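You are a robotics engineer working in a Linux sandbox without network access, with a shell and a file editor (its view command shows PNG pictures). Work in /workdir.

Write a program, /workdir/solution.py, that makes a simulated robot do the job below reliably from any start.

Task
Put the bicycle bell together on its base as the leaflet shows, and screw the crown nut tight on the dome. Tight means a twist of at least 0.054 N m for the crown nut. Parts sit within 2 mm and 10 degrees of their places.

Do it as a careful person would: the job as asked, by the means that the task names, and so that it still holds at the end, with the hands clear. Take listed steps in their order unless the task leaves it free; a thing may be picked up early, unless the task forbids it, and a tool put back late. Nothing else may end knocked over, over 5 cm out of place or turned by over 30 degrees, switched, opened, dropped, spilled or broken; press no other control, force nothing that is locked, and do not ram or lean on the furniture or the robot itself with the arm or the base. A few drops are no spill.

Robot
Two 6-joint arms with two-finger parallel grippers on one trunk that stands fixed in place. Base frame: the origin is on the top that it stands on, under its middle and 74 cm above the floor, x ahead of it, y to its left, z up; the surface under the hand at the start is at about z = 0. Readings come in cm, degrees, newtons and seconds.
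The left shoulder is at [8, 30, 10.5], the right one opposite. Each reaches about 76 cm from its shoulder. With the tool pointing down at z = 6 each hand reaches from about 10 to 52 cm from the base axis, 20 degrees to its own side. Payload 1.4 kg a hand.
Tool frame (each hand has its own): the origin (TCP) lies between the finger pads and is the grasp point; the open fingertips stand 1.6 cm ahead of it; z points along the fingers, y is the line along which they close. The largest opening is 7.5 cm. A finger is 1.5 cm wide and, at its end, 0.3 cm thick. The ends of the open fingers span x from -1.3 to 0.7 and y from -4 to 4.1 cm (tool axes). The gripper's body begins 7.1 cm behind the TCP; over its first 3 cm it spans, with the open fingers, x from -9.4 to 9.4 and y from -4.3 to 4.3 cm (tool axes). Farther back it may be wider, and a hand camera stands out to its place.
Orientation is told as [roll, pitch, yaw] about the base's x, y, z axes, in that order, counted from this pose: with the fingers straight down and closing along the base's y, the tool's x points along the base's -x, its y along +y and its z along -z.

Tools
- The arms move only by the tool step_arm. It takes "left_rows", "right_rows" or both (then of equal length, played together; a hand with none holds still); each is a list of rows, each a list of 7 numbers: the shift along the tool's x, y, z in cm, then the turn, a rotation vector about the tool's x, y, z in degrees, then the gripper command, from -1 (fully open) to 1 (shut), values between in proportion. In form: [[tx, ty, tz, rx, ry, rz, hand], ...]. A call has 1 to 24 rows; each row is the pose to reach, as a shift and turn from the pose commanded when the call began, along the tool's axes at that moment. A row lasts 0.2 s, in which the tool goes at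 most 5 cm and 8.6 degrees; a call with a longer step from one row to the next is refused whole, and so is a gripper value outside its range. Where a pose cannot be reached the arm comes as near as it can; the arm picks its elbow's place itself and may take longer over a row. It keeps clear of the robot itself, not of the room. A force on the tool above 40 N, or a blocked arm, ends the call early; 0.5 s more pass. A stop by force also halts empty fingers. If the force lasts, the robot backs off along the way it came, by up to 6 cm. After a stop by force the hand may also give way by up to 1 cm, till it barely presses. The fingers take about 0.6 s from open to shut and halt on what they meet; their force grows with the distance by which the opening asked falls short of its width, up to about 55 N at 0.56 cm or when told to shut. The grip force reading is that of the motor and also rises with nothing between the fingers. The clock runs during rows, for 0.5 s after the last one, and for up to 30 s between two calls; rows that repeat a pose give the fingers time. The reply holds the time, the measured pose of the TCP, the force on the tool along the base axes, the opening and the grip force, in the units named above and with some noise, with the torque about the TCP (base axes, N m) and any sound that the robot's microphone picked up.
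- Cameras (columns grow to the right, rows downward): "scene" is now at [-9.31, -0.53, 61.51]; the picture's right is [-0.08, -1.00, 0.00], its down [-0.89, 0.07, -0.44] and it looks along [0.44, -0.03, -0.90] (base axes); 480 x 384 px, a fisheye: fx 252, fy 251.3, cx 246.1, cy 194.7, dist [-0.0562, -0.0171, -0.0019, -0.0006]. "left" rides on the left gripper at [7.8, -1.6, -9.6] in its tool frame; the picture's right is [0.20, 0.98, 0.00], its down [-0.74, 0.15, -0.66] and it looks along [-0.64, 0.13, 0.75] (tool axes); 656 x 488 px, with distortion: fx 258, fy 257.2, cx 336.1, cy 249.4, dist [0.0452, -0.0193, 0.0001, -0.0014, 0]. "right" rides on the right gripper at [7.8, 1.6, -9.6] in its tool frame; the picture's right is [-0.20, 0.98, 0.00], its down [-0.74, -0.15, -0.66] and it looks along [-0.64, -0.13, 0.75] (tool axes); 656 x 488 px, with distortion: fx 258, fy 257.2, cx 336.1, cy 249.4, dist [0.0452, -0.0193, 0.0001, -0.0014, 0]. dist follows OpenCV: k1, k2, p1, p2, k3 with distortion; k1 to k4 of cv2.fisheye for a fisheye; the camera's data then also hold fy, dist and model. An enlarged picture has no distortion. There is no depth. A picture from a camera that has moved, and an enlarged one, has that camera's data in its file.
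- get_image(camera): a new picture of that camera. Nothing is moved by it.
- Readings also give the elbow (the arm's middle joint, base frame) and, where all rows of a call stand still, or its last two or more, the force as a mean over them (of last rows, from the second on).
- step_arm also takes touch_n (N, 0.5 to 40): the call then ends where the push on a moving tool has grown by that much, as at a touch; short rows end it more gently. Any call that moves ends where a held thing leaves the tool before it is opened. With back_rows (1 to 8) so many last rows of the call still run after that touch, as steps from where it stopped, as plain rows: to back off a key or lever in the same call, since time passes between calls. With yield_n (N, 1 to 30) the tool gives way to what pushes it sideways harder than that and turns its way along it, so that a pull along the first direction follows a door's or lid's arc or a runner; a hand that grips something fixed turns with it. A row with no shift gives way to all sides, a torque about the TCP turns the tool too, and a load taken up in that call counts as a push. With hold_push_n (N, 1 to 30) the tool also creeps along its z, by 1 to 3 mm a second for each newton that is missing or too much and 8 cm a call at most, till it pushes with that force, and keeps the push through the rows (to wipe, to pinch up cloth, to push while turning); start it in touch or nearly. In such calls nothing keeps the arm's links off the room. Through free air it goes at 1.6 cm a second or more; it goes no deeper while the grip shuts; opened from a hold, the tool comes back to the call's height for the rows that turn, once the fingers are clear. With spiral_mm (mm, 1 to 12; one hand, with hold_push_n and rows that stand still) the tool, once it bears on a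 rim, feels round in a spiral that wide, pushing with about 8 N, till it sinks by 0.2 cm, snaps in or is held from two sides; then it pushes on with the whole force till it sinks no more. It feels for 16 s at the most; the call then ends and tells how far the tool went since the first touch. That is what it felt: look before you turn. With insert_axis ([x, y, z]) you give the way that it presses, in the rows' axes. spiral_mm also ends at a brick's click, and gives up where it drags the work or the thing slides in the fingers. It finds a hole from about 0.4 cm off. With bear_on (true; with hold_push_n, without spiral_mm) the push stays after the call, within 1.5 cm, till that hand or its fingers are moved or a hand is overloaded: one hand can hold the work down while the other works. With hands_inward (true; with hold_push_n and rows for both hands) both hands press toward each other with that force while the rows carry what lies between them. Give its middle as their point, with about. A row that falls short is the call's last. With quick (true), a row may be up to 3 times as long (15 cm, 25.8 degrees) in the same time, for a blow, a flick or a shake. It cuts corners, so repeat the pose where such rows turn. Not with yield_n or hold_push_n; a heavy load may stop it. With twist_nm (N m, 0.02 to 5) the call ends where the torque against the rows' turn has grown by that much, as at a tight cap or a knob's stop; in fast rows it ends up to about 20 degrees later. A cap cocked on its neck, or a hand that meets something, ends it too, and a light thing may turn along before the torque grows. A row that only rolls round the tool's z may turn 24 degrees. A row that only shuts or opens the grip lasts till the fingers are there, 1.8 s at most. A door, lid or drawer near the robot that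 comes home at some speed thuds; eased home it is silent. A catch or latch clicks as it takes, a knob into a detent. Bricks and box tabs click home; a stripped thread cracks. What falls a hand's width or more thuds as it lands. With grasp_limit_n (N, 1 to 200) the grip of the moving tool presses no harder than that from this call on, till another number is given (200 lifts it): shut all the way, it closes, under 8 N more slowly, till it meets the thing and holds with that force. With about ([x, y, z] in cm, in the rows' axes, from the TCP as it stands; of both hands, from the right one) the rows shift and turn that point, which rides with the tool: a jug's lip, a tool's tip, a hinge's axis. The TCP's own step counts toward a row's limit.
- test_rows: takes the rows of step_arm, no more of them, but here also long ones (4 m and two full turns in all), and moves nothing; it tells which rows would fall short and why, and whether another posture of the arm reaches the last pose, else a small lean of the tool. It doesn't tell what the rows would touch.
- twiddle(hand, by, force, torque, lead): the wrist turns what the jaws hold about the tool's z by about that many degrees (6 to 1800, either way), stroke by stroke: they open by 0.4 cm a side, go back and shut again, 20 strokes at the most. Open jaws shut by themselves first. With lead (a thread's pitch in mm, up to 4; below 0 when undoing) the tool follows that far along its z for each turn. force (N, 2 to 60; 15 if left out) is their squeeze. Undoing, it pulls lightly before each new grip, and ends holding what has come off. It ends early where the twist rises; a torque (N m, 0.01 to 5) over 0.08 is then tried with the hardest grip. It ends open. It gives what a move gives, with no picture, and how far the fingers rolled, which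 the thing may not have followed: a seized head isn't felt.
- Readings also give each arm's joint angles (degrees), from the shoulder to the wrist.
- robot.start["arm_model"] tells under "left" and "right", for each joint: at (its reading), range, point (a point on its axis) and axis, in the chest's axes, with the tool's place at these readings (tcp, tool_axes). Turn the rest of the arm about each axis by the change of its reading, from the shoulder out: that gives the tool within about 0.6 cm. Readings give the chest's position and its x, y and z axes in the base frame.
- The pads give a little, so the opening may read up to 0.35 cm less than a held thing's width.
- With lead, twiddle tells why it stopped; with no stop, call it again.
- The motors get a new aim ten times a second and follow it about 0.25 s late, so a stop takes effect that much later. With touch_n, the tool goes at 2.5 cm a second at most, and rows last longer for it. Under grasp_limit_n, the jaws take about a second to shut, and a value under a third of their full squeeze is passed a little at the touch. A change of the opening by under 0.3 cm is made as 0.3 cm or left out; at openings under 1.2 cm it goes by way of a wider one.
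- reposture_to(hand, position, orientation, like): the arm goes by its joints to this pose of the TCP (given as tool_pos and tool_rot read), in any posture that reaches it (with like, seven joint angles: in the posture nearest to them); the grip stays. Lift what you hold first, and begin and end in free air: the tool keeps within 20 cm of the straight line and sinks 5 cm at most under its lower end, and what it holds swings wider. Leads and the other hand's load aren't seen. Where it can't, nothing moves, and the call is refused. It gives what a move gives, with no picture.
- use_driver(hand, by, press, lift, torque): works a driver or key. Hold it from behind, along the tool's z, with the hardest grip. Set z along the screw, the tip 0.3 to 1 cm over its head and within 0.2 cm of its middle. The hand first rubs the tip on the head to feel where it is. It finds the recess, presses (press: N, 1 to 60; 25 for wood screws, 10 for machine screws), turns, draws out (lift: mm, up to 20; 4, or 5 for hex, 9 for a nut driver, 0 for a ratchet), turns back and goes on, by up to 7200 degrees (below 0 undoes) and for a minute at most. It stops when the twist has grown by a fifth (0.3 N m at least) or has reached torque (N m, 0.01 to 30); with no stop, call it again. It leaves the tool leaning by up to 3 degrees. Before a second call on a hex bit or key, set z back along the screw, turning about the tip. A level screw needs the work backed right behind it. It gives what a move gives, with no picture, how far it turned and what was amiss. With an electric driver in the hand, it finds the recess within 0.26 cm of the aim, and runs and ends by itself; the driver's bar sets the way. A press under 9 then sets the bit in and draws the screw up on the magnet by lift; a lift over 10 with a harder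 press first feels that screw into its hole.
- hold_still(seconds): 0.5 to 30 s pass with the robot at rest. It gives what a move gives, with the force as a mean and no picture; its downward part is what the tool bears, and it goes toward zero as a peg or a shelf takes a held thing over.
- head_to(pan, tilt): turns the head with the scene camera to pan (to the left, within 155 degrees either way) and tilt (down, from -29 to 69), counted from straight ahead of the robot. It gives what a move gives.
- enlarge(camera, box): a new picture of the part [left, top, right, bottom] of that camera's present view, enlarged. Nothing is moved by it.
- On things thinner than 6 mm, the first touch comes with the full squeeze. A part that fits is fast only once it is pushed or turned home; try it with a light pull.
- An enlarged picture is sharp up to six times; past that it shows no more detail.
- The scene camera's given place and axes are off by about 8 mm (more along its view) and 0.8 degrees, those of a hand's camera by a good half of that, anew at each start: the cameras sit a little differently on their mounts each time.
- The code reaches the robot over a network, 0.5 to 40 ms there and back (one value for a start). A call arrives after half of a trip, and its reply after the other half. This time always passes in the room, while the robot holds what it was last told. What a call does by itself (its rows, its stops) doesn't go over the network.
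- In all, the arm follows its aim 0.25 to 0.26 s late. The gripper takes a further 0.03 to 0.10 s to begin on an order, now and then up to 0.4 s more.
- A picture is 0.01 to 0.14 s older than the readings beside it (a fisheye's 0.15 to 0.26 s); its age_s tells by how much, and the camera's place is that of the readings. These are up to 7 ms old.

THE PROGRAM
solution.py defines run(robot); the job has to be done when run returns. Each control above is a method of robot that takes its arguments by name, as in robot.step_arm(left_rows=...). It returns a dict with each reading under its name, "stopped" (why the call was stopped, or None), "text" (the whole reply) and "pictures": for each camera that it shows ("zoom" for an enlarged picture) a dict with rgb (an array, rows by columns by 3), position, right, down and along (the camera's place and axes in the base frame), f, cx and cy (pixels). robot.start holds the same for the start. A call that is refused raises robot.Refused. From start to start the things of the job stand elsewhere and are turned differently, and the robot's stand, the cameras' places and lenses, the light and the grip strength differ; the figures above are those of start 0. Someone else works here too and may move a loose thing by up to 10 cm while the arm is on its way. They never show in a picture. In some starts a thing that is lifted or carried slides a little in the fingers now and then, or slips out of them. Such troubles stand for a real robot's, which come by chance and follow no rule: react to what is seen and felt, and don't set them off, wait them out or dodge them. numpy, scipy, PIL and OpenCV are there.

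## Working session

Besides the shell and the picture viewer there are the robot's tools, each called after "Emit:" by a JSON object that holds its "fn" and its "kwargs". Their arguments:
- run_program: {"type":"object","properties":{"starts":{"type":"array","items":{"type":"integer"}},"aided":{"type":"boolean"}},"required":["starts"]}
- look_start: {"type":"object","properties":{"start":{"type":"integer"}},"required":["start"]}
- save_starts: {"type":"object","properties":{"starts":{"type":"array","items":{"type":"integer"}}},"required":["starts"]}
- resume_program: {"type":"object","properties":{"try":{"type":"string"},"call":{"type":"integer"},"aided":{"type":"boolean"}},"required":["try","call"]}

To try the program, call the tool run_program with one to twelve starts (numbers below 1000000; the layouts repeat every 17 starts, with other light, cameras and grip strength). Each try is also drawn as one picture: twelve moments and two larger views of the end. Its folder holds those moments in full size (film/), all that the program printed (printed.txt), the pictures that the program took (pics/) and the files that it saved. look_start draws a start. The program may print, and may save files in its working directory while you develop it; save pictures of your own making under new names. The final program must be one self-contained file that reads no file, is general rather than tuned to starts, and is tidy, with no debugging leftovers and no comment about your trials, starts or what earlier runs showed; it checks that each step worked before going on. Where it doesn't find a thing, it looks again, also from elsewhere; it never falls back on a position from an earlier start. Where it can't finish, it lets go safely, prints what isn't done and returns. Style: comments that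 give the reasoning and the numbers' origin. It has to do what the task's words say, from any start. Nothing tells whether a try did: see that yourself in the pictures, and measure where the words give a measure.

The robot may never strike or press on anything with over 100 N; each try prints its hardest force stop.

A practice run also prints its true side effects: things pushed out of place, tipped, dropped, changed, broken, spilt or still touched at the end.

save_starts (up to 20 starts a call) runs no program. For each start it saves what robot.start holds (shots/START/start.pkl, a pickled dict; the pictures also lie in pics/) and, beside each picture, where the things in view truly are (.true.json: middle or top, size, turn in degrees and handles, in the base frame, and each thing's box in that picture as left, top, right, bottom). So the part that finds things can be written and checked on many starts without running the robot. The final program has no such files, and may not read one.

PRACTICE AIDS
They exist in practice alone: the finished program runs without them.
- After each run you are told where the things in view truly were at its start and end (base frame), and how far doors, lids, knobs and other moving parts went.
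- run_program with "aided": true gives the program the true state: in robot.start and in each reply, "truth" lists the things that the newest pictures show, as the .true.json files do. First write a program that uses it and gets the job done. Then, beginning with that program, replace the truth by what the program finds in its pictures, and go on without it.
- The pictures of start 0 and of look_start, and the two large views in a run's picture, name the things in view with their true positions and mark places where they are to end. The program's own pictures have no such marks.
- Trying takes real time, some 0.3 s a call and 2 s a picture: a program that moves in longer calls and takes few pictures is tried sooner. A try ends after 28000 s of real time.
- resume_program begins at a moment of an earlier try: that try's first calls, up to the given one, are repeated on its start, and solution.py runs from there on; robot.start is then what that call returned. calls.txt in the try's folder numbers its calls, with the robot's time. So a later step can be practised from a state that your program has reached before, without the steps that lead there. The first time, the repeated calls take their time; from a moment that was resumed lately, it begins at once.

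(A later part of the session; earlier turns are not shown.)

```bash
cd /workdir && cat src/58_place.py
```

```text
# ----------------------------------------------------------------------------------------------
# Keeping track of where things are.
# ----------------------------------------------------------------------------------------------

def note(*words): pass


class Head:
    """The scene camera; `camera` is the best guess of its pose."""

    def __init__(self, robot):
        self.robot, self.lens, self.camera, self.cast = robot, None, None, np.zeros(2)

    def turn(self, pan, tilt):
        self.robot.head_to(pan=pan, tilt=tilt)
        self.lens = self.robot.get_image(camera="scene")["pictures"]["scene"]
        self.camera = camera_pose(self.lens)

    def look(self, point, span):
        return enlarged(self.robot, "scene", self.lens, self.camera, self.cast, point, span)

    def overview(self):
        place, along = self.camera[:3, 3], self.camera[:3, 2]
        return self.look(place - along * place[2] / along[2], 32)


class Workplace:
    """The table as the cameras show it, and the hands' ways over it. All poses count from the base as first seen."""

    def __init__(self, robot):
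        self.robot, self.room, self.parts, self.head = robot, Room(), kit(), Head(robot)
        self.arms = [Arm(robot, side) for side in ("left", "right")]
        self.bell, self.leaflet = None, None
        self.places, self.fitted = {}, []  # each part's last known pose; the parts that are in
        self.looks = {part: [] for part in self.parts}  # the directions from which each part has been inspected

    def other(self, arm):
        return self.arms[1 - self.arms.index(arm)]

    def set_bell(self, T):
        for part in self.fitted:
            self.set_place(part, T @ inv(self.bell) @ self.places[part])
        self.bell = self.room.bell = T
        dots = BASE.dots(0.12)
        self.room.clouds["base"] = apply(T, np.r_[dots[dots[:, 2] > -0.3], thinned(dots, 0.4)])

    def set_place(self, part, T):
        self.places[part] = T
        self.room.clouds[part.name] = apply(T, part.dots)

    def forget(self, part):
        self.places.pop(part, None)
        self.room.clouds.pop(part.name, None)

    def in_cup(self, point):
        x, y, z = apply(inv(self.bell), point)
        return np.hypot(x, y) < 4.5 and z > -1.0

    def screens(self, near, without=None, reach=8.0):
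        """What may hide a thing from a hand's camera, apart from the base: the fingers, and the parts near it."""
        solid = fingers(self.arms[0].width).at(self.arms[0].tool) + fingers(self.arms[1].width).at(self.arms[1].tool)
        for part, T in self.places.items():
            if part is not without and norm(T[:3, 3] - near) < reach:
                solid += part.solid.at(T)
        return solid

    def all_screens(self, without):
        solid = self.screens(self.bell[:3, 3], without, np.inf) + BASE.at(self.bell)
        return solid if self.leaflet is None else solid + LEAFLET.at(self.leaflet)

    def arm_screens(self):
        return self.arms[0].solid() + self.arms[1].solid()

    # ---- moving about

    def travel(self, arm, goal, load=None):
        self.room.clouds["other arm"] = self.other(arm).solid().dots(1.5)
        try:
            way = find_way(self.room, arm, goal, load)
        finally:
            del self.room.clouds["other arm"]
        # Friction leaves a hand within about 1 cm of its aim; more means that it has met something.
        if not arm.follow(way) or norm(arm.aim[:3, 3] - arm.reading[:3, 3]) > 2.0:
            raise Trouble(f"the {arm.side} hand was stopped on its way")

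    def park(self, arm):
        """Draws the hand back to beside its shoulder, where it hides nothing from the head."""
        home = arm.chain.inverse(hand_pose((24, 40 * arm.outward, 14)))[0]
        if np.abs(arm.angles - home).max() > 3:
            self.travel(arm, home)

    def viewpoints(self, arm, targets, offsets, screens, shunned, keep_off=None):
        """Postures from which the hand's camera sees the targets, as (merit, joint angles, direction of view).

        The targets' middle is at one of the offsets in the tool's axes; the shunned directions count less.
        """
        point = targets.mean(0)
        tools = np.array([hand_pose(point, yaw, pitch) @ pose(np.negative(spot))
                          for spot, pitch, yaw in product(offsets, (-8, -22), range(-180, 180, 15))])
        angles = arm.angles_for(tools)
        tools, angles = (values[arm.chain.leeway(angles) > 3] for values in (tools, angles))
        if not len(tools):
            return []
        gaps = self.room.clearance(arm, angles)
        if keep_off is not None:
            gaps = np.minimum(gaps, [hand_gap(apply(inv(tool), keep_off), 0.0, 7.5).min() for tool in tools])
        found = []
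        for camera, posture, gap in zip((tools @ arm.mount)[gaps > 1.5], angles[gaps > 1.5], gaps[gaps > 1.5]):
            ray = point - camera[:3, 3]
            novelty = min([60.0] + [angle_between(ray, other) for other in shunned])
            merit = 3 * in_sight(camera, targets, screens).mean() + 0.1 * min(gap, 4) + 0.015 * novelty - 0.04 * norm(ray)
            # Steep views show most; the hand should look in from its own side, and not move further than it must.
            merit += -0.01 * angle_between(ray, -UP) - 0.3 * arm.outward * unit(ray)[1] - 0.002 * norm(posture - arm.angles)
            found.append((merit, posture, ray))
        return found

    def go_and_look(self, options):
        """Takes up the best of the viewpoints, given as (merit, joint angles, direction, arm), that has a free way."""
        for _, posture, ray, arm in sorted(options, key=lambda option: -option[0])[:6]:
            try:
                arm.opening = 7.5
                self.travel(arm, posture)
                return arm, ray
            except NoWay:
                continue
        raise NoWay("no hand finds a place to look from")

    # ---- the base, and what the arms learn from it

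    def find_base(self):
        """The base's pose as the head sees it, and the picture; its blue plinth is about 8 cm across."""
        wide, screens, best = self.head.overview(), self.arm_screens(), Fit(None)
        for _, pixel in patches(wide, BLUE, 8.0, screens)[:8]:
            x, y, _ = wide.ground(pixel, 3.0)
            # The base bears out some 3/4 of its edges; the leaflet's drawings of it, up to 1/2.
            picture = self.head.look((x, y, 3.0), 14) if best.support < 0.68 else None
            if picture is not None:
                guesses = [level(x, y, -TABLE_TOP, yaw) for yaw in range(-90, 91, 10)]
                fit = search([picture], BASE, guesses, flat(5), (2, 2, 1, 0.8, 0.8, 5), screens, rough=True)[0]
                note("find base", "", fit, guesses[9], [picture], BASE, screens)
                fit.pictures, best = [picture], max(best, fit, key=lambda fit: fit.support)
        if best.support < 0.58:
            raise Trouble("the bell's base isn't to be seen")
        return best.T, best.pictures[0]

    def find_kit(self):
        """Finds base, board and leaflet. Base and board stand level on the table, which corrects the camera's pose."""
        base, close = self.find_base()
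        wide, screens = self.head.overview(), self.arm_screens() + BASE.at(base)
        guesses = [base @ level(0, 0, 0, yaw) for yaw in range(-30, 31, 5)]
        board = search([wide], BOARD, guesses, flat(8), (2, 2, 0.3, 0.3, 0.3, 3), screens)[0]
        if board.support < 0.55:
            raise Trouble("the board isn't to be seen")
        both = refine([close, wide], BASE + BOARD.at(inv(base) @ board.T), base, (2, 2, 1, 0.8, 0.8, 1))
        note("board", board.support, both, base, [wide], BOARD, screens)
        self.set_bell(level(*both.T[:2, 3], -TABLE_TOP, yaw_of(both.T)))
        wide.camera = close.camera = self.head.camera = self.bell @ inv(both.T) @ self.head.camera
        board = refine([close, wide], BOARD, self.bell @ inv(base) @ board.T, (1, 1, 1, 1, 1, 2), screens).T
        self.room.board = level(*board[:2, 3], -TABLE_TOP, yaw_of(board))
        pegs = BOARD.dots(0.25)
        self.room.clouds["pegs"] = apply(self.room.board, pegs[pegs[:, 2] > BOARD_TOP + 0.1])
        self.head.cast = colour_cast(close, self.room.board)

        # The leaflet stands somewhere behind the board and about faces the robot.
        guesses = [level(self.bell[0, 3] + 20, self.bell[1, 3], 0, yaw) for yaw in range(-30, 31, 4)]
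        guesses = [shifted(T, (dx, dy, 0)) for T in guesses for dx in (-6, 6) for dy in (-10, 10)]
        fit = search([wide], LEAFLET, guesses, np.diag((6, 10, 0))[:2], (3, 3, 0.2, 0.3, 1, 3), screens, tries=6)[0]
        note("leaflet", "", fit, guesses[0], [wide], LEAFLET, screens)
        if fit.support < 0.65:
            raise Trouble("the leaflet, which the hands must keep clear of, isn't to be seen")
        self.leaflet = fit.T
        self.room.clouds["leaflet"] = apply(fit.T, LEAFLET.dots(1.0))

    def find_fingers(self, arm):
        """Learns where the camera sits on the hand, from the fingers in its picture."""
        arm.open_to(4.9)
        tool = arm.tool
        picture = arm.look(apply(tool, 0.6 * UP), 3.6)
        axes = picture.camera[:3, :3].T
        guesses = [shifted(tool, axes[2] * depth) for depth in (0, -0.6, 0.6, -1.2, 1.2)]
        fit = search([picture], fingers(arm.width), guesses, 1.5 * axes[:2], (0.5, 0.5, 0.5, 0.4, 0.15, 0.4))[0]
        note("fingers", arm.side, fit, tool, [picture], fingers(arm.width), None)
        if fit.support > 0.55:
            arm.mount = inv(fit.T) @ picture.camera
        return fit.support > 0.55

    def sight(self, arm, height=0.5, span=3.6, unsure=False):
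        """A picture of the base whose camera is placed by the base in it; the arm learns from it."""
        picture = arm.look(apply(self.bell, height * UP), span)
        if picture is None:
            raise Trouble(f"the base is out of the {arm.side} camera's view")
        screens, fit = self.screens(self.bell[:3, 3]), Fit(self.bell)
        if not unsure:
            fit = search([picture], BASE, [self.bell], flat(0.5), (0.3, 0.3, 0.3, 0.5, 0.5, 0.5), screens, tries=1)[0]
        if fit.support < 0.6:
            # Readings may be 6 degrees off at first, which makes 4 cm; once learnt, the joints' play leaves 1.5 cm.
            guesses = [self.bell @ level(0, 0, z, yaw) for yaw in ((0, -5, 5) if unsure else (0,)) for z in (0, -1, 1)]
            wider = search([picture], BASE, guesses, flat(4.0 if unsure else 1.5), (2, 2, 2, 6, 6, 6), screens)[0]
            wider = refine([picture], BASE, wider.T, (2, 2, 2, 6, 6, 6), screens, reaches=(5, 3))
            fit = wider if wider.support > fit.support + 0.05 else fit
        note("base", arm.side, fit, self.bell, [picture], BASE, screens, arm)
        if fit.support < 0.5:
            raise Trouble(f"the {arm.side} camera doesn't find the base where it was")
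        arm.learn(self.bell, fit)
        picture.camera = self.bell @ inv(fit.T) @ picture.camera
        return picture

    def calibrate(self, arm):
        """Looks at the base from several sides, which shows what the arm's readings get wrong."""
        sights = 0
        for x, y, z, yaw, pitch in ((-4, 12, 17, -45, -20), (-9, 4, 16, 0, -15), (0, 10, 16, -90, -15), (-4, 5, 14, -30, -5),
                                    (-6, 8, 17, -20, -20), (-2, 14, 15, -70, -15)):
            T = hand_pose(self.bell[:3, 3] * (1, 1, 0) + (x, arm.outward * y, z), arm.outward * yaw, pitch)
            try:
                self.travel(arm, within_reach(arm, T))
                arm.cast = colour_cast(self.sight(arm, -1.0, 7.0, unsure=True), self.room.board)
                sights += 1
            except Trouble as trouble:
                note("calibrate", trouble)
            if sights == 4:
                break
        if sights < 2:
            raise Trouble(f"the {arm.side} camera doesn't find the base")
        self.park(arm)

    def survey(self):
        for pan, tilt in ((0, 55), (20, 50), (-20, 50), (0, 45)):
            try:
                self.head.turn(pan, tilt)
                self.find_kit()
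                break
            except Trouble as trouble:
                print(f"With the head at {pan}, {tilt}: {trouble}.")
        else:
            raise Trouble("the kit isn't to be seen")
        for arm in self.arms:
            self.park(arm)
        self.review()
        for arm in self.arms:
            # Dark fingers show badly against a shadow, but well against the board.
            for T in (None, hand_pose(self.bell[:3, 3] * (1, 1, 0) + (-6, arm.outward * 12, 17))):
                if T is not None:
                    self.travel(arm, within_reach(arm, T))
                if self.find_fingers(arm):
                    break
            else:
                raise Trouble(f"the {arm.side} camera doesn't find its fingers")
            arm.opening = 7.5
            self.calibrate(arm)

    def check_base(self):
        """Follows the base if it has been moved."""
        picture, screens = self.head.look(self.bell[:3, 3] - 3 * UP, 10), self.screens(self.bell[:3, 3])
        fit = search([picture], BASE, [self.bell], flat(1.0), (1, 1, 0.01, 0.01, 0.01, 3), screens, tries=1)[0]
        note("check base", "", fit, self.bell)
        T = fit.T if fit.support > 0.55 else self.find_base()[0]
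        if norm(T[:2, 3] - self.bell[:2, 3]) > 0.5 or abs(yaw_of(T) - yaw_of(self.bell)) > 2.5:
            self.set_bell(level(*T[:2, 3], -TABLE_TOP, yaw_of(T)))
            for arm in self.arms:
                arm.doubt(0.5, 1.5)
                self.calibrate(arm)

    # ---- the parts

    def tiles(self, columns):
        """Pictures from the head, each of some 20 cm of the table within the hands' reach."""
        pictures = (self.head.look((x, self.bell[1, 3] + y, 0), 10) for x in (10, 26, 44) for y in columns)
        return [picture for picture in pictures if picture is not None]

    def candidates(self, part, pictures, screens, most=6):
        """Grounded fits of the part at the clearest patches of its colour; the likeliest comes first."""
        spots = [(clearness, picture, pixel) for picture in pictures
                 for clearness, pixel in patches(picture, part.colour, part.girth, screens) if picture.inside(pixel, 12)]
        points, fits = [], []
        for _, picture, pixel in sorted(spots, key=lambda spot: -spot[0]):
            point = picture.ground(pixel, self.room.floor(picture.ground(pixel, 0.5)) + 0.5) - 0.5 * UP
            # The robot's own feet are no parts, and nothing can be taken from behind the leaflet.
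            taken = min(norm(point[:2]) - 6.5, *(norm((point - arm.chain.points[0])[:2]) - 12 for arm in self.arms))
            if taken < 0 or apply(inv(self.leaflet), point)[0] > 2 or any(norm(point - other) < 1 for other in points):
                continue
            points.append(point)
            fit, eye = identify(picture, part, point, 0.3 * part.size + 0.3, screens)[0], picture.camera[:3, 3]
            # From 1 cm nearer, so that a part on a peg isn't taken to lie behind the peg.
            fit.T = self.room.grounded(part, shifted(fit.T, unit(eye - point)), eye)
            fit.pictures = [picture]
            fits.append(fit)
            if len(fits) == most:
                break
        return sorted(fits, key=lambda fit: -fit.score)

    def review(self):
        """With both hands drawn back, checks that things are where they were, and looks for those that aren't."""
        for arm in self.arms:
            self.park(arm)
        self.check_base()
        tiles, arms = self.tiles((-21, 0, 21)), self.arm_screens()
        # The spring is the least plain, so it comes last, when the others are known.
        for part in sorted(self.parts, key=lambda part: part.colour is BLACK):
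            if part in self.fitted:
                continue
            screens, least = self.all_screens(part) + arms, 0.3
            if part in self.places:
                T = self.places[part]
                if self.in_cup(T[:3, 3]) or in_sight(self.head.camera, apply(T, part.dots[::9]), screens).mean() < 0.6:
                    continue
                tile = min(tiles, key=lambda tile: norm(tile.pixels(T[:3, 3]) - (tile.width / 2, tile.height / 2)))
                fit = search([tile], part.solid, [T], flat(1.0), (0.6, 0.6, 0.3, 2, 2, 3), screens, tries=2)[0]
                least = max(least, judge([tile], part, fit, screens).score + 0.1)
                note("still", part.name, round(fit.score, 2))
                if fit.score > 0.45:
                    continue
            for fit in self.candidates(part, tiles, screens)[:1]:
                note("scan", f"{part.name} {fit.score:.2f}", fit, self.bell, fit.pictures, part.solid, screens)
                if fit.score > least:
                    self.set_place(part, fit.T)

    def look_at(self, part, point, radius):
        """Brings the hand that sees the place best to look at it; gives that hand."""
        targets = point + at_height(np.r_[circle(radius, n=10), circle(radius / 2, n=6)], 0.3)
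        screens, shunned = self.all_screens(part), self.looks[part][-4:]
        offsets = [(1.5, 0, depth) for depth in (7, 11, 15) if depth > 1.5 * radius]
        options = [(*option, arm) for arm in self.arms for option in self.viewpoints(arm, targets, offsets, screens, shunned)]
        if options:
            self.park(self.other(max(options, key=lambda option: option[0])[3]))
        arm, ray = self.go_and_look(options)
        self.looks[part].append(ray)
        try:
            self.sight(arm, -1.0, 7.0)
        except Trouble:
            pass  # It isn't always in view; the arm's pose is then known a little less well.
        return arm

    def inspect(self, part, point, radius):
        """A close look for the part within `radius` of a point on the floor. Gives its pose, or None."""
        try:
            arm = self.look_at(part, point, part.size / 2 + radius / 3)
        except NoWay:
            return None
        picture = arm.look(point + 0.5 * UP, 0.6 * part.size + radius)
        screens = self.screens(point, part) + BASE.at(self.bell)
        fits = identify(picture, part, point, radius, screens)
        fits = [polish(picture, part, fit, screens, self.room) for fit in fits[:3] if fit.score > 0.5 * fits[0].score]
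        fit = max(fits, key=lambda fit: fit.score, default=Fit(self.bell))
        note("inspect", f"{part.name} {fit.score:.2f} t{tilt_of(fit.T):.0f}", fit, level(*point), [picture], part.solid, screens)
        if fit.score < 0.45:
            return None
        if not self.in_cup(point):
            return self.room.grounded(part, fit.T, picture.camera[:3, 3])
        # In the cup it may lie on anything, so the other hand's camera has to tell its height.
        self.stand_by(self.other(arm), apply(fit.T, part.dots[::9]), arm.tool, part)
        fit = self.watch(arm, part, fit.T, 1.0, 8.0)
        return fit.T if fit.support > 0.5 else None

    def leads(self, part):
        """Places where the part may be, with their radius: the likeliest first, then further and further afield."""
        def under(T):
            middle = apply(T, part.middle)
            return np.r_[middle[:2], apply(T, part.dots)[:, 2].min()], 1.5

        if part in self.places:
            T = self.places[part]
            yield under(T)
            self.forget(part)
        for arm in self.arms:
            self.park(arm)
        screens = self.all_screens(part) + self.arm_screens()
        fits = self.candidates(part, self.tiles((-42, -21, 0, 21, 42)), screens, 10)
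        yield from (under(fit.T) for fit in fits[:2] if fit.score > 0.3)
        # The head doesn't see well into the cup, nor behind the base.
        yield from [(apply(self.bell, 0.5 * UP), 2.8)] * 2
        yield from ((apply(self.bell, (7, y, BOARD_TOP)), 4.0) for y in (3, -3))
        yield from (under(fit.T) for fit in fits[:5] if 0.1 < fit.score <= 0.3)
        yield from ((apply(self.bell, (x, 0, PLINTH[2])), 4.0) for x in (-2.5, 2.5))
        for x, y in product((4, -10, -22), (12, -12, 28, -28)):
            point = self.bell[:3, 3] * (1, 1, 0) + (x, y, 0)
            try:
                arm = self.look_at(part, point, 8.0)
            except NoWay:
                continue
            fits = self.candidates(part, [arm.look(point, 11)], self.all_screens(part))
            yield from (under(fit.T) for fit in fits[:2] if fit.score > 0.3)

    def locate(self, part):
        for point, radius in self.leads(part):
            T = self.inspect(part, point, radius)
            if T is not None and radius > 2 and not self.in_cup(point):
                T = self.inspect(part, np.r_[apply(T, part.middle)[:2], point[2]], 1.5)
            if T is not None:
                self.set_place(part, T)
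                return T
        raise Lost(f"the {part.name} isn't to be found")

    # ---- seeing a part at the base with both hands' cameras

    def stand_by(self, arm, targets, tool, part):
        """Brings a hand to where its camera sees the targets from the side, while the other hand has that pose."""
        worker = self.other(arm)
        screens = self.screens(self.bell[:3, 3], part) + BASE.at(self.bell) + fingers(worker.width).at(tool)
        # The working hand may roll, so all that its body can sweep is kept clear.
        sweep_radius = norm(BODY_HIGH[:2])
        body = apply(tool, lathe([(sweep_radius, BODY_LOW[2]), (sweep_radius, BODY_HIGH[2])]).dots(2.0))
        keep_off = np.r_[body, body + 4 * UP, worker.solid().dots(2.0)]
        shunned = [targets.mean(0) - (tool @ worker.mount)[:3, 3]]
        options = self.viewpoints(arm, targets, [(-19, 0, 13), (-23, 0, 15)], screens, shunned, keep_off)
        self.go_and_look([(*option, arm) for option in options])

    def both_sights(self, arm, part, T):
        height = np.clip(apply(inv(self.bell) @ T, part.middle)[2], 0.5, 2.2)
        # With the dome on, only the plinth and the bar show where the base is.
        span = 3.6 if self.parts.index(part) < 7 else 5.1
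        return [self.sight(hand, height, span) for hand in (arm, self.other(arm))]

    def watch(self, arm, part, T, radius, lean=0.0, pictures=None):
        """Fits a part at the base that lies within `radius` and about `lean` degrees of pose T."""
        self.set_place(part, T)
        pictures = pictures or self.both_sights(arm, part, T)
        screens = self.screens(T[:3, 3], part) + BASE.at(self.bell)
        turns = [np.zeros(3)] + [axis * angle for axis in np.r_[np.eye(3), -np.eye(3)]
                                 for angle in np.arange(lean, 0, -7.0)]
        guesses = [swung(T, apply(T, part.middle), turn @ arm.tool[:3, :3].T) for turn in turns]
        fit = search(pictures, part.solid, guesses, np.eye(3) * radius, (0.2, 0.2, 0.2, 2, 2, 2), screens,
                     tries=min(len(turns) + 2, 8))[0]
        fit.T, fit.pictures = part.like(fit.T, T), pictures
        note("watch", part.name, fit, T, pictures, part.solid, screens)
        return fit
```

```bash
cd /workdir && cat src/60_job.py
```

```text
# ----------------------------------------------------------------------------------------------
# The job.
# ----------------------------------------------------------------------------------------------

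class Job(Workplace):
    def __init__(self, robot):
        super().__init__(robot)
        self.hold = None  # the part that is in a hand

    def seat_of(self, part):
        """Where the part belongs, given how those before it lie."""
        lever, spring, gear, link, rotor, ring, other_ring, dome, nut = self.parts
        if part is spring:
            hook = apply(inv(self.bell) @ self.places[lever], np.r_[LEVER_HOOK, 0])[:2]
            return self.bell @ level(*(hook + SPRING_PIN) / 2, 0.255, bearing(SPRING_PIN - hook))
        if part in (ring, other_ring):
            yaw = 90 + wrap(yaw_of(inv(self.bell) @ self.places[rotor]) - 90, 180)
            return self.bell @ level(0, 0, ROTOR_DECK, yaw) @ level(RING_PIN if part is ring else -RING_PIN, 0, 0)
        return self.bell @ {lever: level(*LEVER_PIN, 0), gear: level(*GEAR_PIN, 0),
                            link: level(*(LEVER_PIN + GEAR_PIN) / 2, 0.6, bearing(GEAR_PIN - LEVER_PIN)),
                            rotor: level(0, 0, 0, 90), dome: level(0, 0, DOME_SEAT), nut: level(0, 0, NUT_SEAT)}[part]

    def misses(self, part, T):
        """From each of the part's holes to where it belongs."""
        return apply(part.like(self.seat_of(part), T), part.holes) - apply(T, part.holes)

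    def seated(self, part, T):
        """The task allows 2 mm and 10 degrees; a little is kept in hand for the errors of measuring."""
        seat = part.like(self.seat_of(part), T)
        return norm(apply(T, part.dots) - apply(seat, part.dots), axis=1).max() < 0.17 and norm(offset(seat, T)[3:]) < 7

    def engaged(self, part, T):
        """Whether the pins are in the part's holes."""
        miss = self.misses(part, T)
        return norm(miss[:, :2], axis=1).max() < 0.15 and -miss[:, 2].min() < part.rise - 0.07 and tilt_of(T) < 12

    # ---- taking and leaving

    def examine(self, arm, part, T, radius, height):
        """The part's pose, within `radius` of T, in the picture of the hand that is about to take it; or None."""
        middle = apply(T, part.middle)
        if self.in_cup(middle):
            fit = self.watch(arm, part, T, min(radius, 0.3))
            return fit.T if fit.support > 0.45 else None
        picture = arm.look(middle, 0.6 * part.size + radius)
        screens = self.screens(middle, part) + BASE.at(self.bell)
        give = 0.1 if norm(lean_of(part, T)) < 3 else 2.0
        guesses = [swung(T, middle, UP * yaw) for yaw in ((0, -4, 4) if radius > 1 else (0,))]
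        fit = search([picture], part.solid, guesses, flat(radius), (radius, radius, 0.15, give, give, 3), screens)[0]
        note("part", part.name, fit, T, [picture], part.solid, screens)
        # Its size in the picture and the height at which it lies tell its distance about equally well.
        middle = apply(fit.T, part.middle)
        ray = middle - picture.camera[:3, 3]
        return part.like(shifted(fit.T, 0.5 * ray * (height - middle[2]) / ray[2]), T) if fit.support > 0.45 else None

    def reach_for(self, hold, T, height):
        """Brings the open fingers around the part, from that height, looking after each step. Gives the part's pose."""
        arm, part, level_seen = hold.arm, hold.part, apply(T, hold.part.middle)[2]
        for step in range(9):
            tool = shifted(T @ inv(hold.held), height * UP)
            arm.move(tool, opening=min(7.5, hold.width + TAKE_PLAY + min(height, 1.0)))
            arm.settle(tool, TIP * UP, 0.04 + 0.1 * height)
            seen = self.examine(arm, part, T, 0.6, level_seen)
            if seen is None:
                raise Trouble(f"the {part.name} isn't where it was seen")
            T = seen
            self.set_place(part, T)
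            miss = apply(T, part.middle) - apply(arm.tool @ hold.held, part.middle)
            if height == 0 and norm(miss) < 0.09 + 0.02 * step:
                return T
            if norm(miss[:2]) < 0.2:
                height = 0.0
        raise Trouble(f"the fingers don't get around the {part.name}")

    def take(self, hold):
        arm, part, T = hold.arm, hold.part, hold.start
        self.park(self.other(arm))
        arm.opening = min(7.5, hold.width + 2.5)
        self.travel(arm, within_reach(arm, shifted(T @ inv(hold.held), 3 * UP)))
        if self.in_cup(T[:3, 3]):
            self.stand_by(self.other(arm), apply(T, part.dots[::9]), T @ inv(hold.held), part)
        T = self.examine(arm, part, T, 1.5, apply(T, part.middle)[2])
        if T is None:
            raise Trouble(f"the {part.name} isn't where it was seen")
        T = self.reach_for(hold, T, 1.0)
        planned, hold.held = hold.held, inv(arm.tool) @ T
        # The fingers bring the part to their middle as they shut.
        hold.held[1, 3] += (apply(planned, part.middle) - apply(hold.held, part.middle))[1]
        arm.grasp(20)
        note("grasped", arm.width, hold.width, offset(planned, inv(arm.tool) @ T))
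        if not hold.firm:
            raise Trouble(f"the fingers missed the {part.name}")
        self.hold = hold

    def withdraw(self, arm):
        """Lifts the hand straight up: by 1.5 cm, and near the base until what it holds is above the post."""
        low = apply(arm.tool, TIP * UP)
        if self.hold and self.hold.arm is arm:
            low[2] = min(low[2], apply(self.hold.place, self.hold.part.dots)[:, 2].min())
        rise = max(1.5, self.bell[2, 3] + POST_TOP + 0.6 - low[2] if self.in_cup(low) else 0.0)
        if not arm.follow([within_reach(arm, shifted(arm.tool, h * UP)) for h in np.linspace(0, rise, 4)[1:]], pace=0.8):
            raise Trouble(f"the {arm.side} hand was stopped as it rose")

    def let_go(self):
        hold, self.hold = self.hold, None
        self.set_place(hold.part, hold.place)
        hold.arm.open_to(hold.width + RELEASE_PLAY)
        self.withdraw(hold.arm)

    def picks(self, part, T):
        return Picks(self.room, self.arms, part, T)

    def way_in(self, picks):
        """The best hold with which the part goes straight from where it lies to its seat, or None."""
        part = picks.part
        # The nut has to be held along its axis, to be turned by the wrist.
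        usable = part.grips[:, 2, 2] < -0.999 if part is self.parts[-1] else True
        return picks.for_goal(shifted(self.seat_of(part), part.drop * UP), part.rise - part.drop + 0.3, usable)

    def lay_down(self):
        """Lays the held part on a free spot, if possible so that it can go in from there."""
        hold = self.hold
        arm, part = hold.arm, hold.part
        self.park(self.other(arm))
        tools = put_downs(self.room, hold)
        if not tools:
            raise Trouble(f"there is no place to lay the {part.name} down")
        handy = (tool for tool in tools[:12] if tilt_of(tool @ hold.held) < 26
                 and self.way_in(self.picks(part, swung(tool @ hold.held, tool[:3, 3], lean_of(part, tool @ hold.held)))))
        tool = next(handy, tools[0])
        note("lay down", part.name, tool[:3, 3], tilt_of(tool @ hold.held))
        self.travel(arm, within_reach(arm, shifted(tool, 1.5 * UP)), hold)
        arm.move(tool, pace=0.5)
        self.let_go()

    # ---- putting a part in

    def check_hold(self, radius=0.2, lean=0.0):
        """Measures anew how the part sits in the fingers; tells how far its holes are from where they belong."""
        hold = self.hold
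        arm, part = hold.arm, hold.part
        if not hold.firm:
            raise Trouble(f"the {part.name} has slipped out")
        fit = self.watch(arm, part, hold.place, radius, lean)
        if fit.support < 0.62:
            # It may have slid in the fingers.
            wider = self.watch(arm, part, hold.place, 1.0, 28.0, fit.pictures)
            fit = wider if wider.support > fit.support + 0.05 else fit
        if fit.support < 0.42:
            raise Trouble(f"the {part.name} isn't in the fingers as it was")
        note("   at", self.misses(part, fit.T).mean(0), tilt_of(fit.T), "in hand", offset(hold.place, fit.T), "lag", arm.reading[:3, 3] - arm.aim[:3, 3], arm.force, arm.width)
        hold.held = inv(arm.tool) @ fit.T
        return self.misses(part, fit.T)

    def best_seat(self):
        """Of the seat's like poses the one that suits the part as it is now held, and how near to it the hand gets."""
        hold = self.hold
        arm, part = hold.arm, hold.part
        seats = part.like(self.seat_of(part), hold.place) @ part.spins
        turns = np.array([norm(offset(hold.place, seat)[3:]) for seat in seats])
        # Let go with the pins 0.2 cm into its holes, it still slides home.
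        for slack, drop in product((0.03, 0.15), np.arange(part.drop, max(part.rise - 0.2, part.drop + 0.01), 0.12)):
            merits = rate_tools(self.room, arm, part, shifted(seats, drop * UP) @ inv(hold.held), np.full(len(seats), hold.width),
                                RELEASE_PLAY, part.rise - drop + 0.3, MOST_LEAN + 10, slack) - 0.05 * turns
            if merits.max() > -np.inf:
                note("best seat", slack, drop, turns[merits.argmax()])
                return seats[merits.argmax()], drop
        raise Trouble(f"the {part.name} can't go in as it is held")

    def line_up(self, seat, miss):
        """Brings the part's holes to just above the pins; it comes down only while it is on course."""
        hold = self.hold
        arm, part = hold.arm, hold.part
        ready = part.rise + 0.12
        for step in range(10):
            height, aside = -miss[:, 2].mean(), norm(miss[:, :2], axis=1).max()
            if height < ready + 0.2 and aside < 0.04 + 0.006 * step and tilt_of(hold.place) < 2.0:
                break
            height = max(ready, height - (1.8 if aside < 0.3 else 0.0))
            tool = shifted(seat, height * UP) @ inv(hold.held)
            if norm(offset(arm.tool, tool) / (1, 1, 1, 8, 8, 8)) > 0.6:
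                arm.move(shifted(tool, 0.1 * UP))
            arm.settle(tool, apply(hold.held, part.holes.mean(0)), 0.025 + 0.1 * (height - ready))
            miss = self.check_hold()
        return miss

    def lower(self, seat, miss, height):
        """Lowers the part to that height above its seat, rubbing it round if it sticks. Tells how far off it ends."""
        hold = self.hold
        for radius in (0, 0, 0.1, 0.17):
            turn = rotvec(hold.part.like(seat, hold.place) @ inv(hold.place))
            hold.arm.nudge(miss.mean(0) + height * UP, turn * (norm(turn) > 1.2), apply(hold.place, hold.part.holes.mean(0)), pace=0.3)
            if radius:
                aim = hold.arm.aim
                hold.arm.play([shifted(aim, np.r_[step, 0]) for step in circle(radius, n=9, span=(0, 360))] + [aim] * 2)
            miss = self.check_hold()
            if -miss[:, 2].min() < height + 0.1:
                break
        return miss

    def insert(self):
        hold = self.hold
        arm, part = hold.arm, hold.part
        if not self.engaged(part, hold.place):
            self.withdraw(arm)
            over = shifted(hold.goal, (self.bell[2, 3] + POST_TOP + 0.6 - hold.goal[2, 3]) * UP)
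            self.travel(arm, within_reach(arm, over @ inv(hold.held)), hold)
            self.stand_by(self.other(arm), apply(shifted(hold.goal, part.rise * UP), part.dots[::9]), hold.goal @ inv(hold.held), part)
        miss = self.check_hold(0.4, 3.0)
        for _ in range(4):
            if self.engaged(part, hold.place):
                break
            seat, drop = self.best_seat()
            miss = self.lower(seat, self.line_up(seat, miss), max(drop, part.rise - 0.3))
        if not self.engaged(part, hold.place) and not (part is self.parts[-1] and -miss[0, 2] < part.rise + 0.03):
            raise Trouble(f"the {part.name} doesn't go on")
        seat, drop = self.best_seat()
        while part is not self.parts[-1]:
            height = max(drop, -miss[:, 2].mean() - 0.6)
            miss = self.lower(seat, miss, min(height, -miss[:, 2].mean()))
            if height == drop or -miss[:, 2].min() > height + 0.1:
                break

    def confirm(self, arm, part):
        """Checks that the part sits as it should, and that those before it still do."""
        seat = part.like(self.seat_of(part), self.places[part])
        fit = self.watch(arm, part, seat, 0.35, 4.0)
        if fit.support < 0.6:
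            wider = self.watch(arm, part, seat, 1.0, 21.0, fit.pictures)
            fit = wider if wider.support > fit.support + 0.05 else fit
        self.set_place(part, fit.T)
        note("FINAL", part.name, offset(seat, fit.T), fit.support)
        if fit.support < 0.45 or not self.seated(part, fit.T):
            raise Trouble(f"the {part.name} doesn't sit in its place")
        self.fitted.append(part)
        if part in self.parts[-2:]:
            return  # The dome hides the others.
        for earlier in self.fitted[:-1]:
            T = self.places[earlier]
            check = self.watch(arm, earlier, T, 0.15, 5.0, fit.pictures)
            if check.support > 0.65 and check.count > 150:
                self.set_place(earlier, check.T)
                note("EARLIER", earlier.name, offset(earlier.like(self.seat_of(earlier), check.T), check.T), check.support)
                if not self.seated(earlier, check.T):
                    self.fitted.remove(earlier)

    # ---- the nut

    def twist(self, arm):
        """The torque against a turn that tightens. Single readings scatter by 0.02 N m, hence the mean."""
        twists = []
        for _ in range(5):
            arm.read(self.robot.hold_still(seconds=0.5))
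            twists.append(arm.twist)
        return np.mean(twists)

    def run_down(self, hold):
        """Spins the nut down its thread of 0.7 mm pitch, two turns at a time, until it bears on the dome."""
        arm, nut = hold.arm, hold.part
        T, idle = hold.place, 0
        self.hold = None  # From the first stroke on it sits on the post, and the fingers end open.
        while idle < 3:
            reply = self.robot.twiddle(hand=arm.side, by=720, force=25, torque=0.08, lead=0.7)
            arm.read(reply)
            arm.aim, arm.opening = arm.reading, arm.width
            before = -self.misses(nut, T)[0, 2]
            fit = self.watch(arm, nut, shifted(nut.like(self.seat_of(nut), T), max(before - 0.1, 0) * UP), 0.3, 4.0)
            T, height = fit.T, -self.misses(nut, fit.T)[0, 2]
            note("twiddled", reply["text"][reply["text"].find("fingers rolled"):].replace("\n", "; "), "height", height, arm.angles[5], arm.width)
            if fit.support < 0.5 or not self.engaged(nut, T):
                raise Trouble("the nut doesn't take the thread")
            hold.held = pose((0.06, 0, TIP + 0.25), FINGERS_DOWN)
            T = self.reach_for(hold, nut.like(shifted(self.seat_of(nut), height * UP), arm.tool @ hold.held), 0.0)
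            if height < 0.06 and reply["stopped"]:
                return T
            idle = idle + 1 if height > before - 0.03 else 0
        if height > 0.1:
            raise Trouble("the nut doesn't go further down")
        return T

    def tighten(self, hold, T):
        """Turns the nut by small steps until the wrist feels clearly more than the 0.054 N m that are asked for."""
        arm, nut, roll = hold.arm, hold.part, pose(turn=6 * UP)
        for force in (38, 38, 55, 55):
            # The wrist needs 70 degrees of room to roll on. Its own friction is felt with the fingers still open.
            back = max(6.0, arm.angles[5] + 75 - arm.chain.limits[5, 1])
            arm.glide(arm.aim @ pose(turn=-back * UP))
            T = self.reach_for(hold, nut.like(T, arm.tool @ hold.held), 0.0)
            arm.glide(arm.aim @ roll)
            friction = self.twist(arm)
            arm.grasp(force)
            if not hold.firm:
                raise Trouble("the fingers missed the nut")
            for _ in range(10):
                arm.glide(arm.aim @ roll, pace=1.0)
                twist = self.twist(arm) - friction
                note("twist", force, twist, friction, arm.angles[5])
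                if twist > 0.072:
                    break
            arm.open_to(hold.width + TAKE_PLAY)
            if twist > 0.072:
                return twist
        raise Trouble("the nut doesn't come tight")

    # ---- all of it

    def fit(self, part):
        """One attempt to bring the part to its seat, or at least to where it can go in from."""
        self.review()
        T = self.locate(part)
        if self.seated(part, T) and part is not self.parts[-1]:
            self.fitted.append(part)
            return
        picks = self.picks(part, T)
        hold = self.way_in(picks) or picks.for_turning()
        if hold is None:
            raise Trouble(f"no hand can take the {part.name} as it lies")
        note("PLAN", part.name, hold)
        self.take(hold)
        if hold.goal is None:
            self.withdraw(hold.arm)
            self.lay_down()
            return
        self.insert()
        if part is self.parts[-1]:
            twist = self.tighten(hold, self.run_down(hold))
            print(f"The crown nut is tight: the wrist felt {twist:.2f} N m.")
            self.withdraw(hold.arm)
        else:
            self.let_go()
        self.confirm(hold.arm, part)

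    def recover(self):
        """Frees the hands after a mishap: a part that is still held is laid down, and the hands rise."""
        hold = self.hold
        if hold and not hold.firm:
            self.hold = None
            self.forget(hold.part)
        elif hold and self.engaged(hold.part, hold.place):
            self.let_go()
        elif hold:
            self.withdraw(hold.arm)
            self.lay_down()
        for arm in self.arms:
            arm.aim = arm.reading
            if arm.tool[2, 3] < self.bell[2, 3] + POST_TOP + 2.5:
                arm.open_to(arm.width + RELEASE_PLAY if arm.opening == 0 else arm.opening)
                self.withdraw(arm)

    def assemble(self):
        attempts = dict.fromkeys(self.parts, 0)
        while len(self.fitted) < len(self.parts):
            part = next(part for part in self.parts if part not in self.fitted)
            attempts[part] += 1
            if attempts[part] > 9:
                raise Trouble(f"the {part.name} can't be put in")
            try:
                self.fit(part)
            except Trouble as trouble:
                print(f"At the {part.name}: {trouble}.")
                note("TROUBLE", part.name, trouble)
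                if isinstance(trouble, Lost):
                    attempts[part] += 4  # A search of the whole table is made twice at the most.
                for _ in range(3):
                    try:
                        self.recover()
                        break
                    except Trouble as further:
                        print(f"Then: {further}.")

    def finish(self):
        """Leaves the hands empty and clear of the bell, as far as they get."""
        for step in (self.recover, *(partial(self.park, arm) for arm in self.arms)):
            try:
                step()
            except Trouble as trouble:
                print(f"At the end: {trouble}.")


def run(robot):
    job = Job(robot)
    try:
        job.survey()
        job.assemble()
    except Trouble as trouble:
        missing = ", ".join(part.name for part in job.parts if part not in job.fitted)
        print(f"Not done, as {trouble}. Not in place: {missing}.")
    else:
        print("The bell is put together.")
    if job.leaflet is not None:
        job.finish()
```

```bash
cd /workdir && cat src/20_shapes.py src/25_parts.py
```

```text
# ----------------------------------------------------------------------------------------------
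# The bell. Sizes were measured from close-ups of the parts. The base's frame has its origin where
# the post meets the cup's floor, x away from the lever's gap and z up; a part's frame has its origin
# on its underside.
# ----------------------------------------------------------------------------------------------

LEVER_PIN, GEAR_PIN, SPRING_PIN = np.array([(-1.3, 0.0), (0.3, -1.38), (1.3, 1.4)])
LEVER_HOOK = np.array([0.1, 1.0])  # the lever's own pin for the spring, from its hub
SPRING_EYE, LINK_EYE, RING_PIN, ROTOR_DECK = 1.266, 1.0565, 1.6, 1.3  # holes and pins from their part's middle
PIN_TOP, HOOK_TOP, SHOULDER, POST_TOP = 0.94, 0.75, 2.35, 3.2
DOME_SEAT, NUT_SEAT, THREAD_TOP = 0.5, 2.62, 3.11  # heights of undersides; the last is the nut's where it meets the thread
BOARD_TOP, TABLE_TOP = -6.3, -7.2
BOARD_HALF, PLINTH = np.array([10.0, 16.5]), np.array([3.8, 4.8, -3.6])  # the plinth's half sizes and its top
PEGS = [(-6.2, -8.5, 0.4, 0.8), (-6.2, -13.5, 0.4, 0.8), (-2.05, 8.5, 0.25, 0.8), (0.05, 8.5, 0.25, 0.8),
        (-1.0, 13.5, 0.35, 0.6), (6.5, 13.5, 0.35, 0.8), (4.7, 13.5, 0.3, 0.8), (4.3, 8.0, 0.25, 1.1),
        (6.9, 8.0, 0.25, 1.1), (-6.2, 11.0, 0.45, 1.1)]  # x, y, radius, height

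# Sections of a finger: z in the tool's axes, x of its slanting back, and how far its inner and outer
# faces lie outside half the opening. Its front is straight, at x = FRONT.
FINGER = np.array([(-7.1, -8.1, 0.4, 3.2), (-3.0, -4.65, 0.2, 1.53), (-1.1, -2.97, 0.074, 0.761),
                   (1.45, -0.76, 0.0, 0.318), (1.6, -0.44, 0.0, 0.263)])
FRONT, TIP = 0.57, 1.6


def base_solid():
    arc = (-148.0, 158.0)  # the rim leaves a gap for the lever
    section = ((2.575, -0.2), (2.575, 0.35), (2.7, 0.35), (2.7, -0.2))
    solid = loft(np.stack([at_height(circle(r, n=42, span=arc), z) for r, z in section], 1))
    solid += prism(np.r_[circle(2.575, n=42, span=arc), circle(2.7, n=8, span=(arc[1], arc[0] + 360))], -0.2, 0)
    solid += lathe([(0.25, 0), (0.25, SHOULDER)], n=20) + pin((0, 0), 0.195, SHOULDER, POST_TOP, 0.07)
    solid += pin(LEVER_PIN, 0.18, 0, PIN_TOP, 0.07) + pin(GEAR_PIN, 0.18, 0, PIN_TOP, 0.07)
    solid += lathe([(0.3, 0), (0.3, 0.255)], SPRING_PIN, 20) + pin(SPRING_PIN, 0.125, 0.255, HOOK_TOP, 0.055)
    solid += rounded_box((*-PLINTH[:2], -6.17), PLINTH, 0.2)
    for y in (-3.6, 3.6):
        solid += rounded_box((-1.4, y - 0.6, -4.0), (1.4, y + 0.6, -0.6), 0.2)
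    bar = lathe([(0.99, -5.6), (1.11, -5.48), (1.11, 5.48), (0.99, 5.6)], n=32)
    return solid + bar.at(pose((0, 0, -2.0), (90, 0, 0)))


def lever_solid():
    t = 0.256
    solid = block((-2.3, -0.404, 0), (-0.1, 0.404, t)) + marking(circle(0.195), 0, -1)
    solid += rounded_box((-3.1, -0.7, 0), (-2.19, 0.7, 1.0), 0.2) + lathe([(0.556, 0), (0.556, t + 0.001)])
    solid += lathe([(0.195, t), (0.397, t), (0.397, 0.563), (0.195, 0.563)], hollow=True)
    solid += prism(capsule(0, norm(LEVER_HOOK), 0.303), 0, t).at(level(0, 0, 0, bearing(LEVER_HOOK)))
    solid += pin(LEVER_HOOK, 0.125, t, HOOK_TOP, 0.055)
    return solid + prism(np.r_[[(0, 0)], cog(5, 1.58, 1.7, 0.15, 0.06, -57.3, 7.6)[1:-1]], 0, t)


def spring_solid():
    solid = lathe([(0.288, -0.811), (0.288, 0.811)], n=16).at(pose((0, 0, 0.287), (0, 90, 0)))
    for x in (-SPRING_EYE, SPRING_EYE):
        solid += lathe([(0.186, 0), (0.344, 0), (0.344, 0.087), (0.186, 0.087)], (x, 0), hollow=True)
    return solid


def gear_solid():
    wheel = prism(cog(26, 0.858, 0.98, 0.132, 0.061), 0.28, 0.6) + marking(circle(0.198), 0.6)
    return wheel + lathe([(0.5, 0), (0.5, 0.28)]).mute() + marking(circle(0.198), 0, -1)


def link_solid():
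    solid = prism(capsule(-LINK_EYE, LINK_EYE, 0.384), 0, 0.325)
    for x in (-LINK_EYE, LINK_EYE):
        solid += marking(circle(0.198, (x, 0)), 0.325) + marking(circle(0.198, (x, 0)), 0, -1)
    return solid


def rotor_solid():
    solid = prism(capsule(-RING_PIN, RING_PIN, 0.554), 0.995, ROTOR_DECK) + marking(circle(0.267), ROTOR_DECK)
    for x in (-RING_PIN, RING_PIN):
        solid += pin((x, 0), 0.165, ROTOR_DECK, 1.896, 0.074)
    return solid + lathe([(0.5, 0), (0.5, 0.995)]).mute() + marking(circle(0.267), 0, -1)


def ring_solid():
    profile = [(0.296, 0), (0.608, 0), (0.65, 0.042), (0.65, 0.315), (0.608, 0.357), (0.296, 0.357),
               (0.243, 0.304), (0.243, 0.053)]
    return lathe(profile, n=32, hollow=True)


def dome_solid():
    slope = np.radians(np.linspace(0, 86, 12))
    cap = zip(2.9 * np.cos(slope) ** 0.604, 0.88 + 1.257 * np.sin(slope) ** 1.03)
    return lathe([(2.9, 0), *cap], n=40) + marking(circle(0.221), 2.139)


def nut_solid():
    return lathe([(0.67, 0), (0.71, 0.04), (0.71, 0.937), (0.647, 1.0)], n=32) + marking(circle(0.2), 0, -1)


def board_solid():
    """The board in the base's frame, with the pegs on which the kit's parts are laid out."""
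    solid = block((*-BOARD_HALF, TABLE_TOP), (*BOARD_HALF, BOARD_TOP))
    for x, y, radius, top in PEGS:
        solid += lathe([(radius, BOARD_TOP), (radius, BOARD_TOP + top)], (x, y), 10).mute()
    return solid


def fingers(width, reach=-3.0):
    """Both fingers in the tool's axes. Only edges that come nearer the tips than `reach` are known closely."""
    solids = []
    for side in (1, -1):
        rings = [(np.array([(FRONT, width / 2 + inner, z), (FRONT, width / 2 + outer, z), (back, width / 2 + outer, z),
                            (back, width / 2 + inner, z)]) * (1, side, 1))[::side] for z, back, inner, outer in FINGER]
        finger = loft(rings, crease=100.0)
        known = finger.ends[:, :, 2].max(1) > reach
        solids.append(Solid(finger.triangles, finger.ends[known], finger.normals[known], finger.sharp[known]))
    return solids[0] + solids[1]


BASE, BOARD = base_solid(), board_solid()
# The leaflet is an A3 sheet that leans back by 30 degrees; its frame has its origin below its lower edge.
LEAFLET = block((0, -21, -0.1), (30, 21, 0)).at(pose((0, 0, 0.4), (0, -60, 0)))
# The mast of the head stands on the origin; its foot is a disc of 5 cm radius.
MAST = lathe([(5.5, 0), (5.5, 1.5), (3.0, 1.5), (3.0, 30)]).mute()
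# The gripper's body with its camera, in the tool's axes: the given size, and 1.2 cm more to the sides.
BODY_LOW, BODY_HIGH = np.array([-9.4, -5.5, -15.0]), np.array([10.0, 5.5, -7.1])
ARM_RADIUS = 5.0

# Colours, as bounds on log(red / green), log(blue / green) and the log of the brightness over that of
# the surroundings. The board's wood has these values; the table's are about (0.2, -0.2).
WOOD = (0.235, -0.36)
RED, BLUE = [(0.55, -9, -9), (9, 9, 9)], [(-9, 0.08, -9), (-0.06, 9, 9)]
BRASS, CREAM = [(-0.1, -9, -9), (0.55, -0.48, 9)], [(-0.08, -0.27, 0.15), (0.2, 0.08, 9)]
BLACK, GREY = [(-0.15, -0.3, -9), (0.24, 0.2, -0.2)], [(-0.2, -0.13, -9), (0.14, 0.3, 0.05)]
CHROME = [(-9, -0.15, -0.2), (0.11, 9, 9)]
TAKE_PLAY, RELEASE_PLAY = 0.7, 0.4  # how much wider than a part the fingers are before and after holding it


class Part:
    """A part, the ways it can lie, and the ways to hold it and to put it in.

    spins: how many turns about its z leave it looking the same; two_faced: so does turning it over.
    holds: (point between the pads, yaw of the hand, width, rolls of the hand) in the part's frame.
    depths: how far the fingertips may pass that point, the best one first.
    holes: where its holes lie. rise: how far above its seat it meets the pins' tops.
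    drop: how far above its seat it is let go, so that the fingertips stay off what lies below.
    """

    def __init__(self, name, solid, colour, spins, holds, depths, holes, rise, drop, two_faced=False):
        self.name, self.solid, self.colour, self.rise, self.drop = name, solid, colour, rise, drop
        self.middle, self.size, self.round, self.two_faced = solid.middle(), solid.size(), spins > 2, two_faced
        self.holes = at_height(np.array(holes, float), 0.0)
        self.spins = np.array([level(0, 0, 0, 360.0 * k / spins) for k in range(spins)])
        self.dots = solid.dots(0.1 if self.size < 5 else 0.25)
        self.girth = 0.85 * np.sqrt(np.ptp(self.dots, axis=0)[:2].prod())
        grips, hull = [], thinned(self.dots, 0.2)
        for rank, (point, yaw, width, rolls) in enumerate(holds):
            for roll, depth, pitch in product(rolls, depths, range(-180, 180, 5)):
                # The flat end of a finger has its middle 0.06 from the TCP.
                grip = hand_pose(point, yaw, pitch, roll) @ pose((-0.06, 0, depth - TIP))
                if hand_gap(apply(inv(grip), hull), width + 0.4, width + TAKE_PLAY).min() > 0:
                    grips.append((grip, width, 0.1 * rank + 0.02 * abs(roll) + 2.0 * (depths[0] - depth)))
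        self.grips, self.widths, self.flaws = map(np.array, zip(*grips))
        # It can rest on those faces of its hull that its centre lies over.
        planes = ConvexHull(np.unique(solid.triangles.reshape(-1, 3), axis=0) - self.dots.mean(0)).equations
        planes = planes[np.argsort(-planes[:, 3])]
        stable = np.array([(planes[:, :3] @ (-p[3] * p[:3]) + planes[:, 3]).max() < 1e-4 for p in planes])
        self.rests = self.unlike([UP, *-planes[stable, :3]])

    def unlike(self, ups):
        """Of directions in the part's frame, those that differ by over 25 degrees from all before them."""
        kept = []
        for up in ups:
            alike = self.spins[:, :3, :3] @ up
            if (up[2] > -0.1 or not self.two_faced) and all(angle_between(alike, other).min() > 25 for other in kept):
                kept.append(unit(up))
        return kept

    def lying(self, up, yaws=None):
        """Its poses with that direction of its own up, its middle over the origin and its lowest point at z = 0."""
        T = pose(turn=turn_between(up, UP)) @ pose(-self.middle)
        if yaws is None:
            period = 360.0 / len(self.spins) if abs(up[2]) > 0.99 else 360.0
            yaws = np.arange(0, period, min(10.0, period / 3))
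        return np.array([level(0, 0, -apply(T, self.dots)[:, 2].min(), yaw) @ T for yaw in yaws])

    def like(self, T, other):
        """The pose that looks the same as T and is turned the least from the other one."""
        if self.round:
            return T @ level(0, 0, 0, yaw_of(inv(T) @ other))
        options = T @ self.spins
        return options[np.einsum("nij,ij->n", options[:, :3, :3], other[:3, :3]).argmax()]


def kit():
    """The parts in the leaflet's order."""
    centre, square, rolls = [(0, 0)], [0], (0, 6, -6, 11, -11)
    pad = [((-2.645, 0, z), yaw + half, width, square) for z, yaw, width in ((0.5, 0, 1.4), (0.7, 90, 0.91))
           for half in (0, 180)]
    coil = [((x, 0, 0.3), 0, 0.58, rolls) for x in (0, 0.3, -0.3, 0.6, -0.6)]
    return [
        Part("thumb lever", lever_solid(), RED, 1, pad, (0.38, 0.2), centre, PIN_TOP, 0.08),
        Part("lever spring", spring_solid(), BLACK, 2, coil + [((0, 0, 0.1), 90, 3.22, square)], (0.18, 0.12),
             [(-SPRING_EYE, 0), (SPRING_EYE, 0)], HOOK_TOP - 0.255, 0.08),
        Part("double gear", gear_solid(), CREAM, 26, [((0, 0, 0.45), 0, 1.8, square)], (0.2, 0.12), centre, PIN_TOP, 0.12),
        Part("keeper link", link_solid(), BLUE, 2,
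             [((0, 0, 0.16), 90, 2.88, square)] + [((x, 0, 0.16), 0, 0.77, square) for x in (0.9, -0.9)], (0.2, 0.12),
             [(-LINK_EYE, 0), (LINK_EYE, 0)], PIN_TOP - 0.6, 0.12, two_faced=True),
        Part("rotor arm", rotor_solid(), GREY, 2, [((0, 0, 1.15), 0, 1.11, square), ((0, 0, 1.15), 90, 4.31, square)],
             (0.3, 0.15), centre, POST_TOP, 0.2),
        *[Part(name, ring_solid(), BRASS, 24, [((0, 0, 0.18), 0, 1.3, square)], (0.22, 0.12), centre, 0.6, 0.15,
               two_faced=True) for name in ("first striker ring", "second striker ring")],
        Part("bell dome", dome_solid(), CHROME, 24, [((0, 0, 0.55), 0, 5.8, square)], (0.38, 0.25), centre, 0.9, 0.1),
        Part("crown nut", nut_solid(), BRASS, 24, [((0, 0, 0.55), 0, 1.42, square)], (0.38, 0.25), centre,
             POST_TOP - NUT_SEAT, THREAD_TOP - NUT_SEAT),
    ]
```

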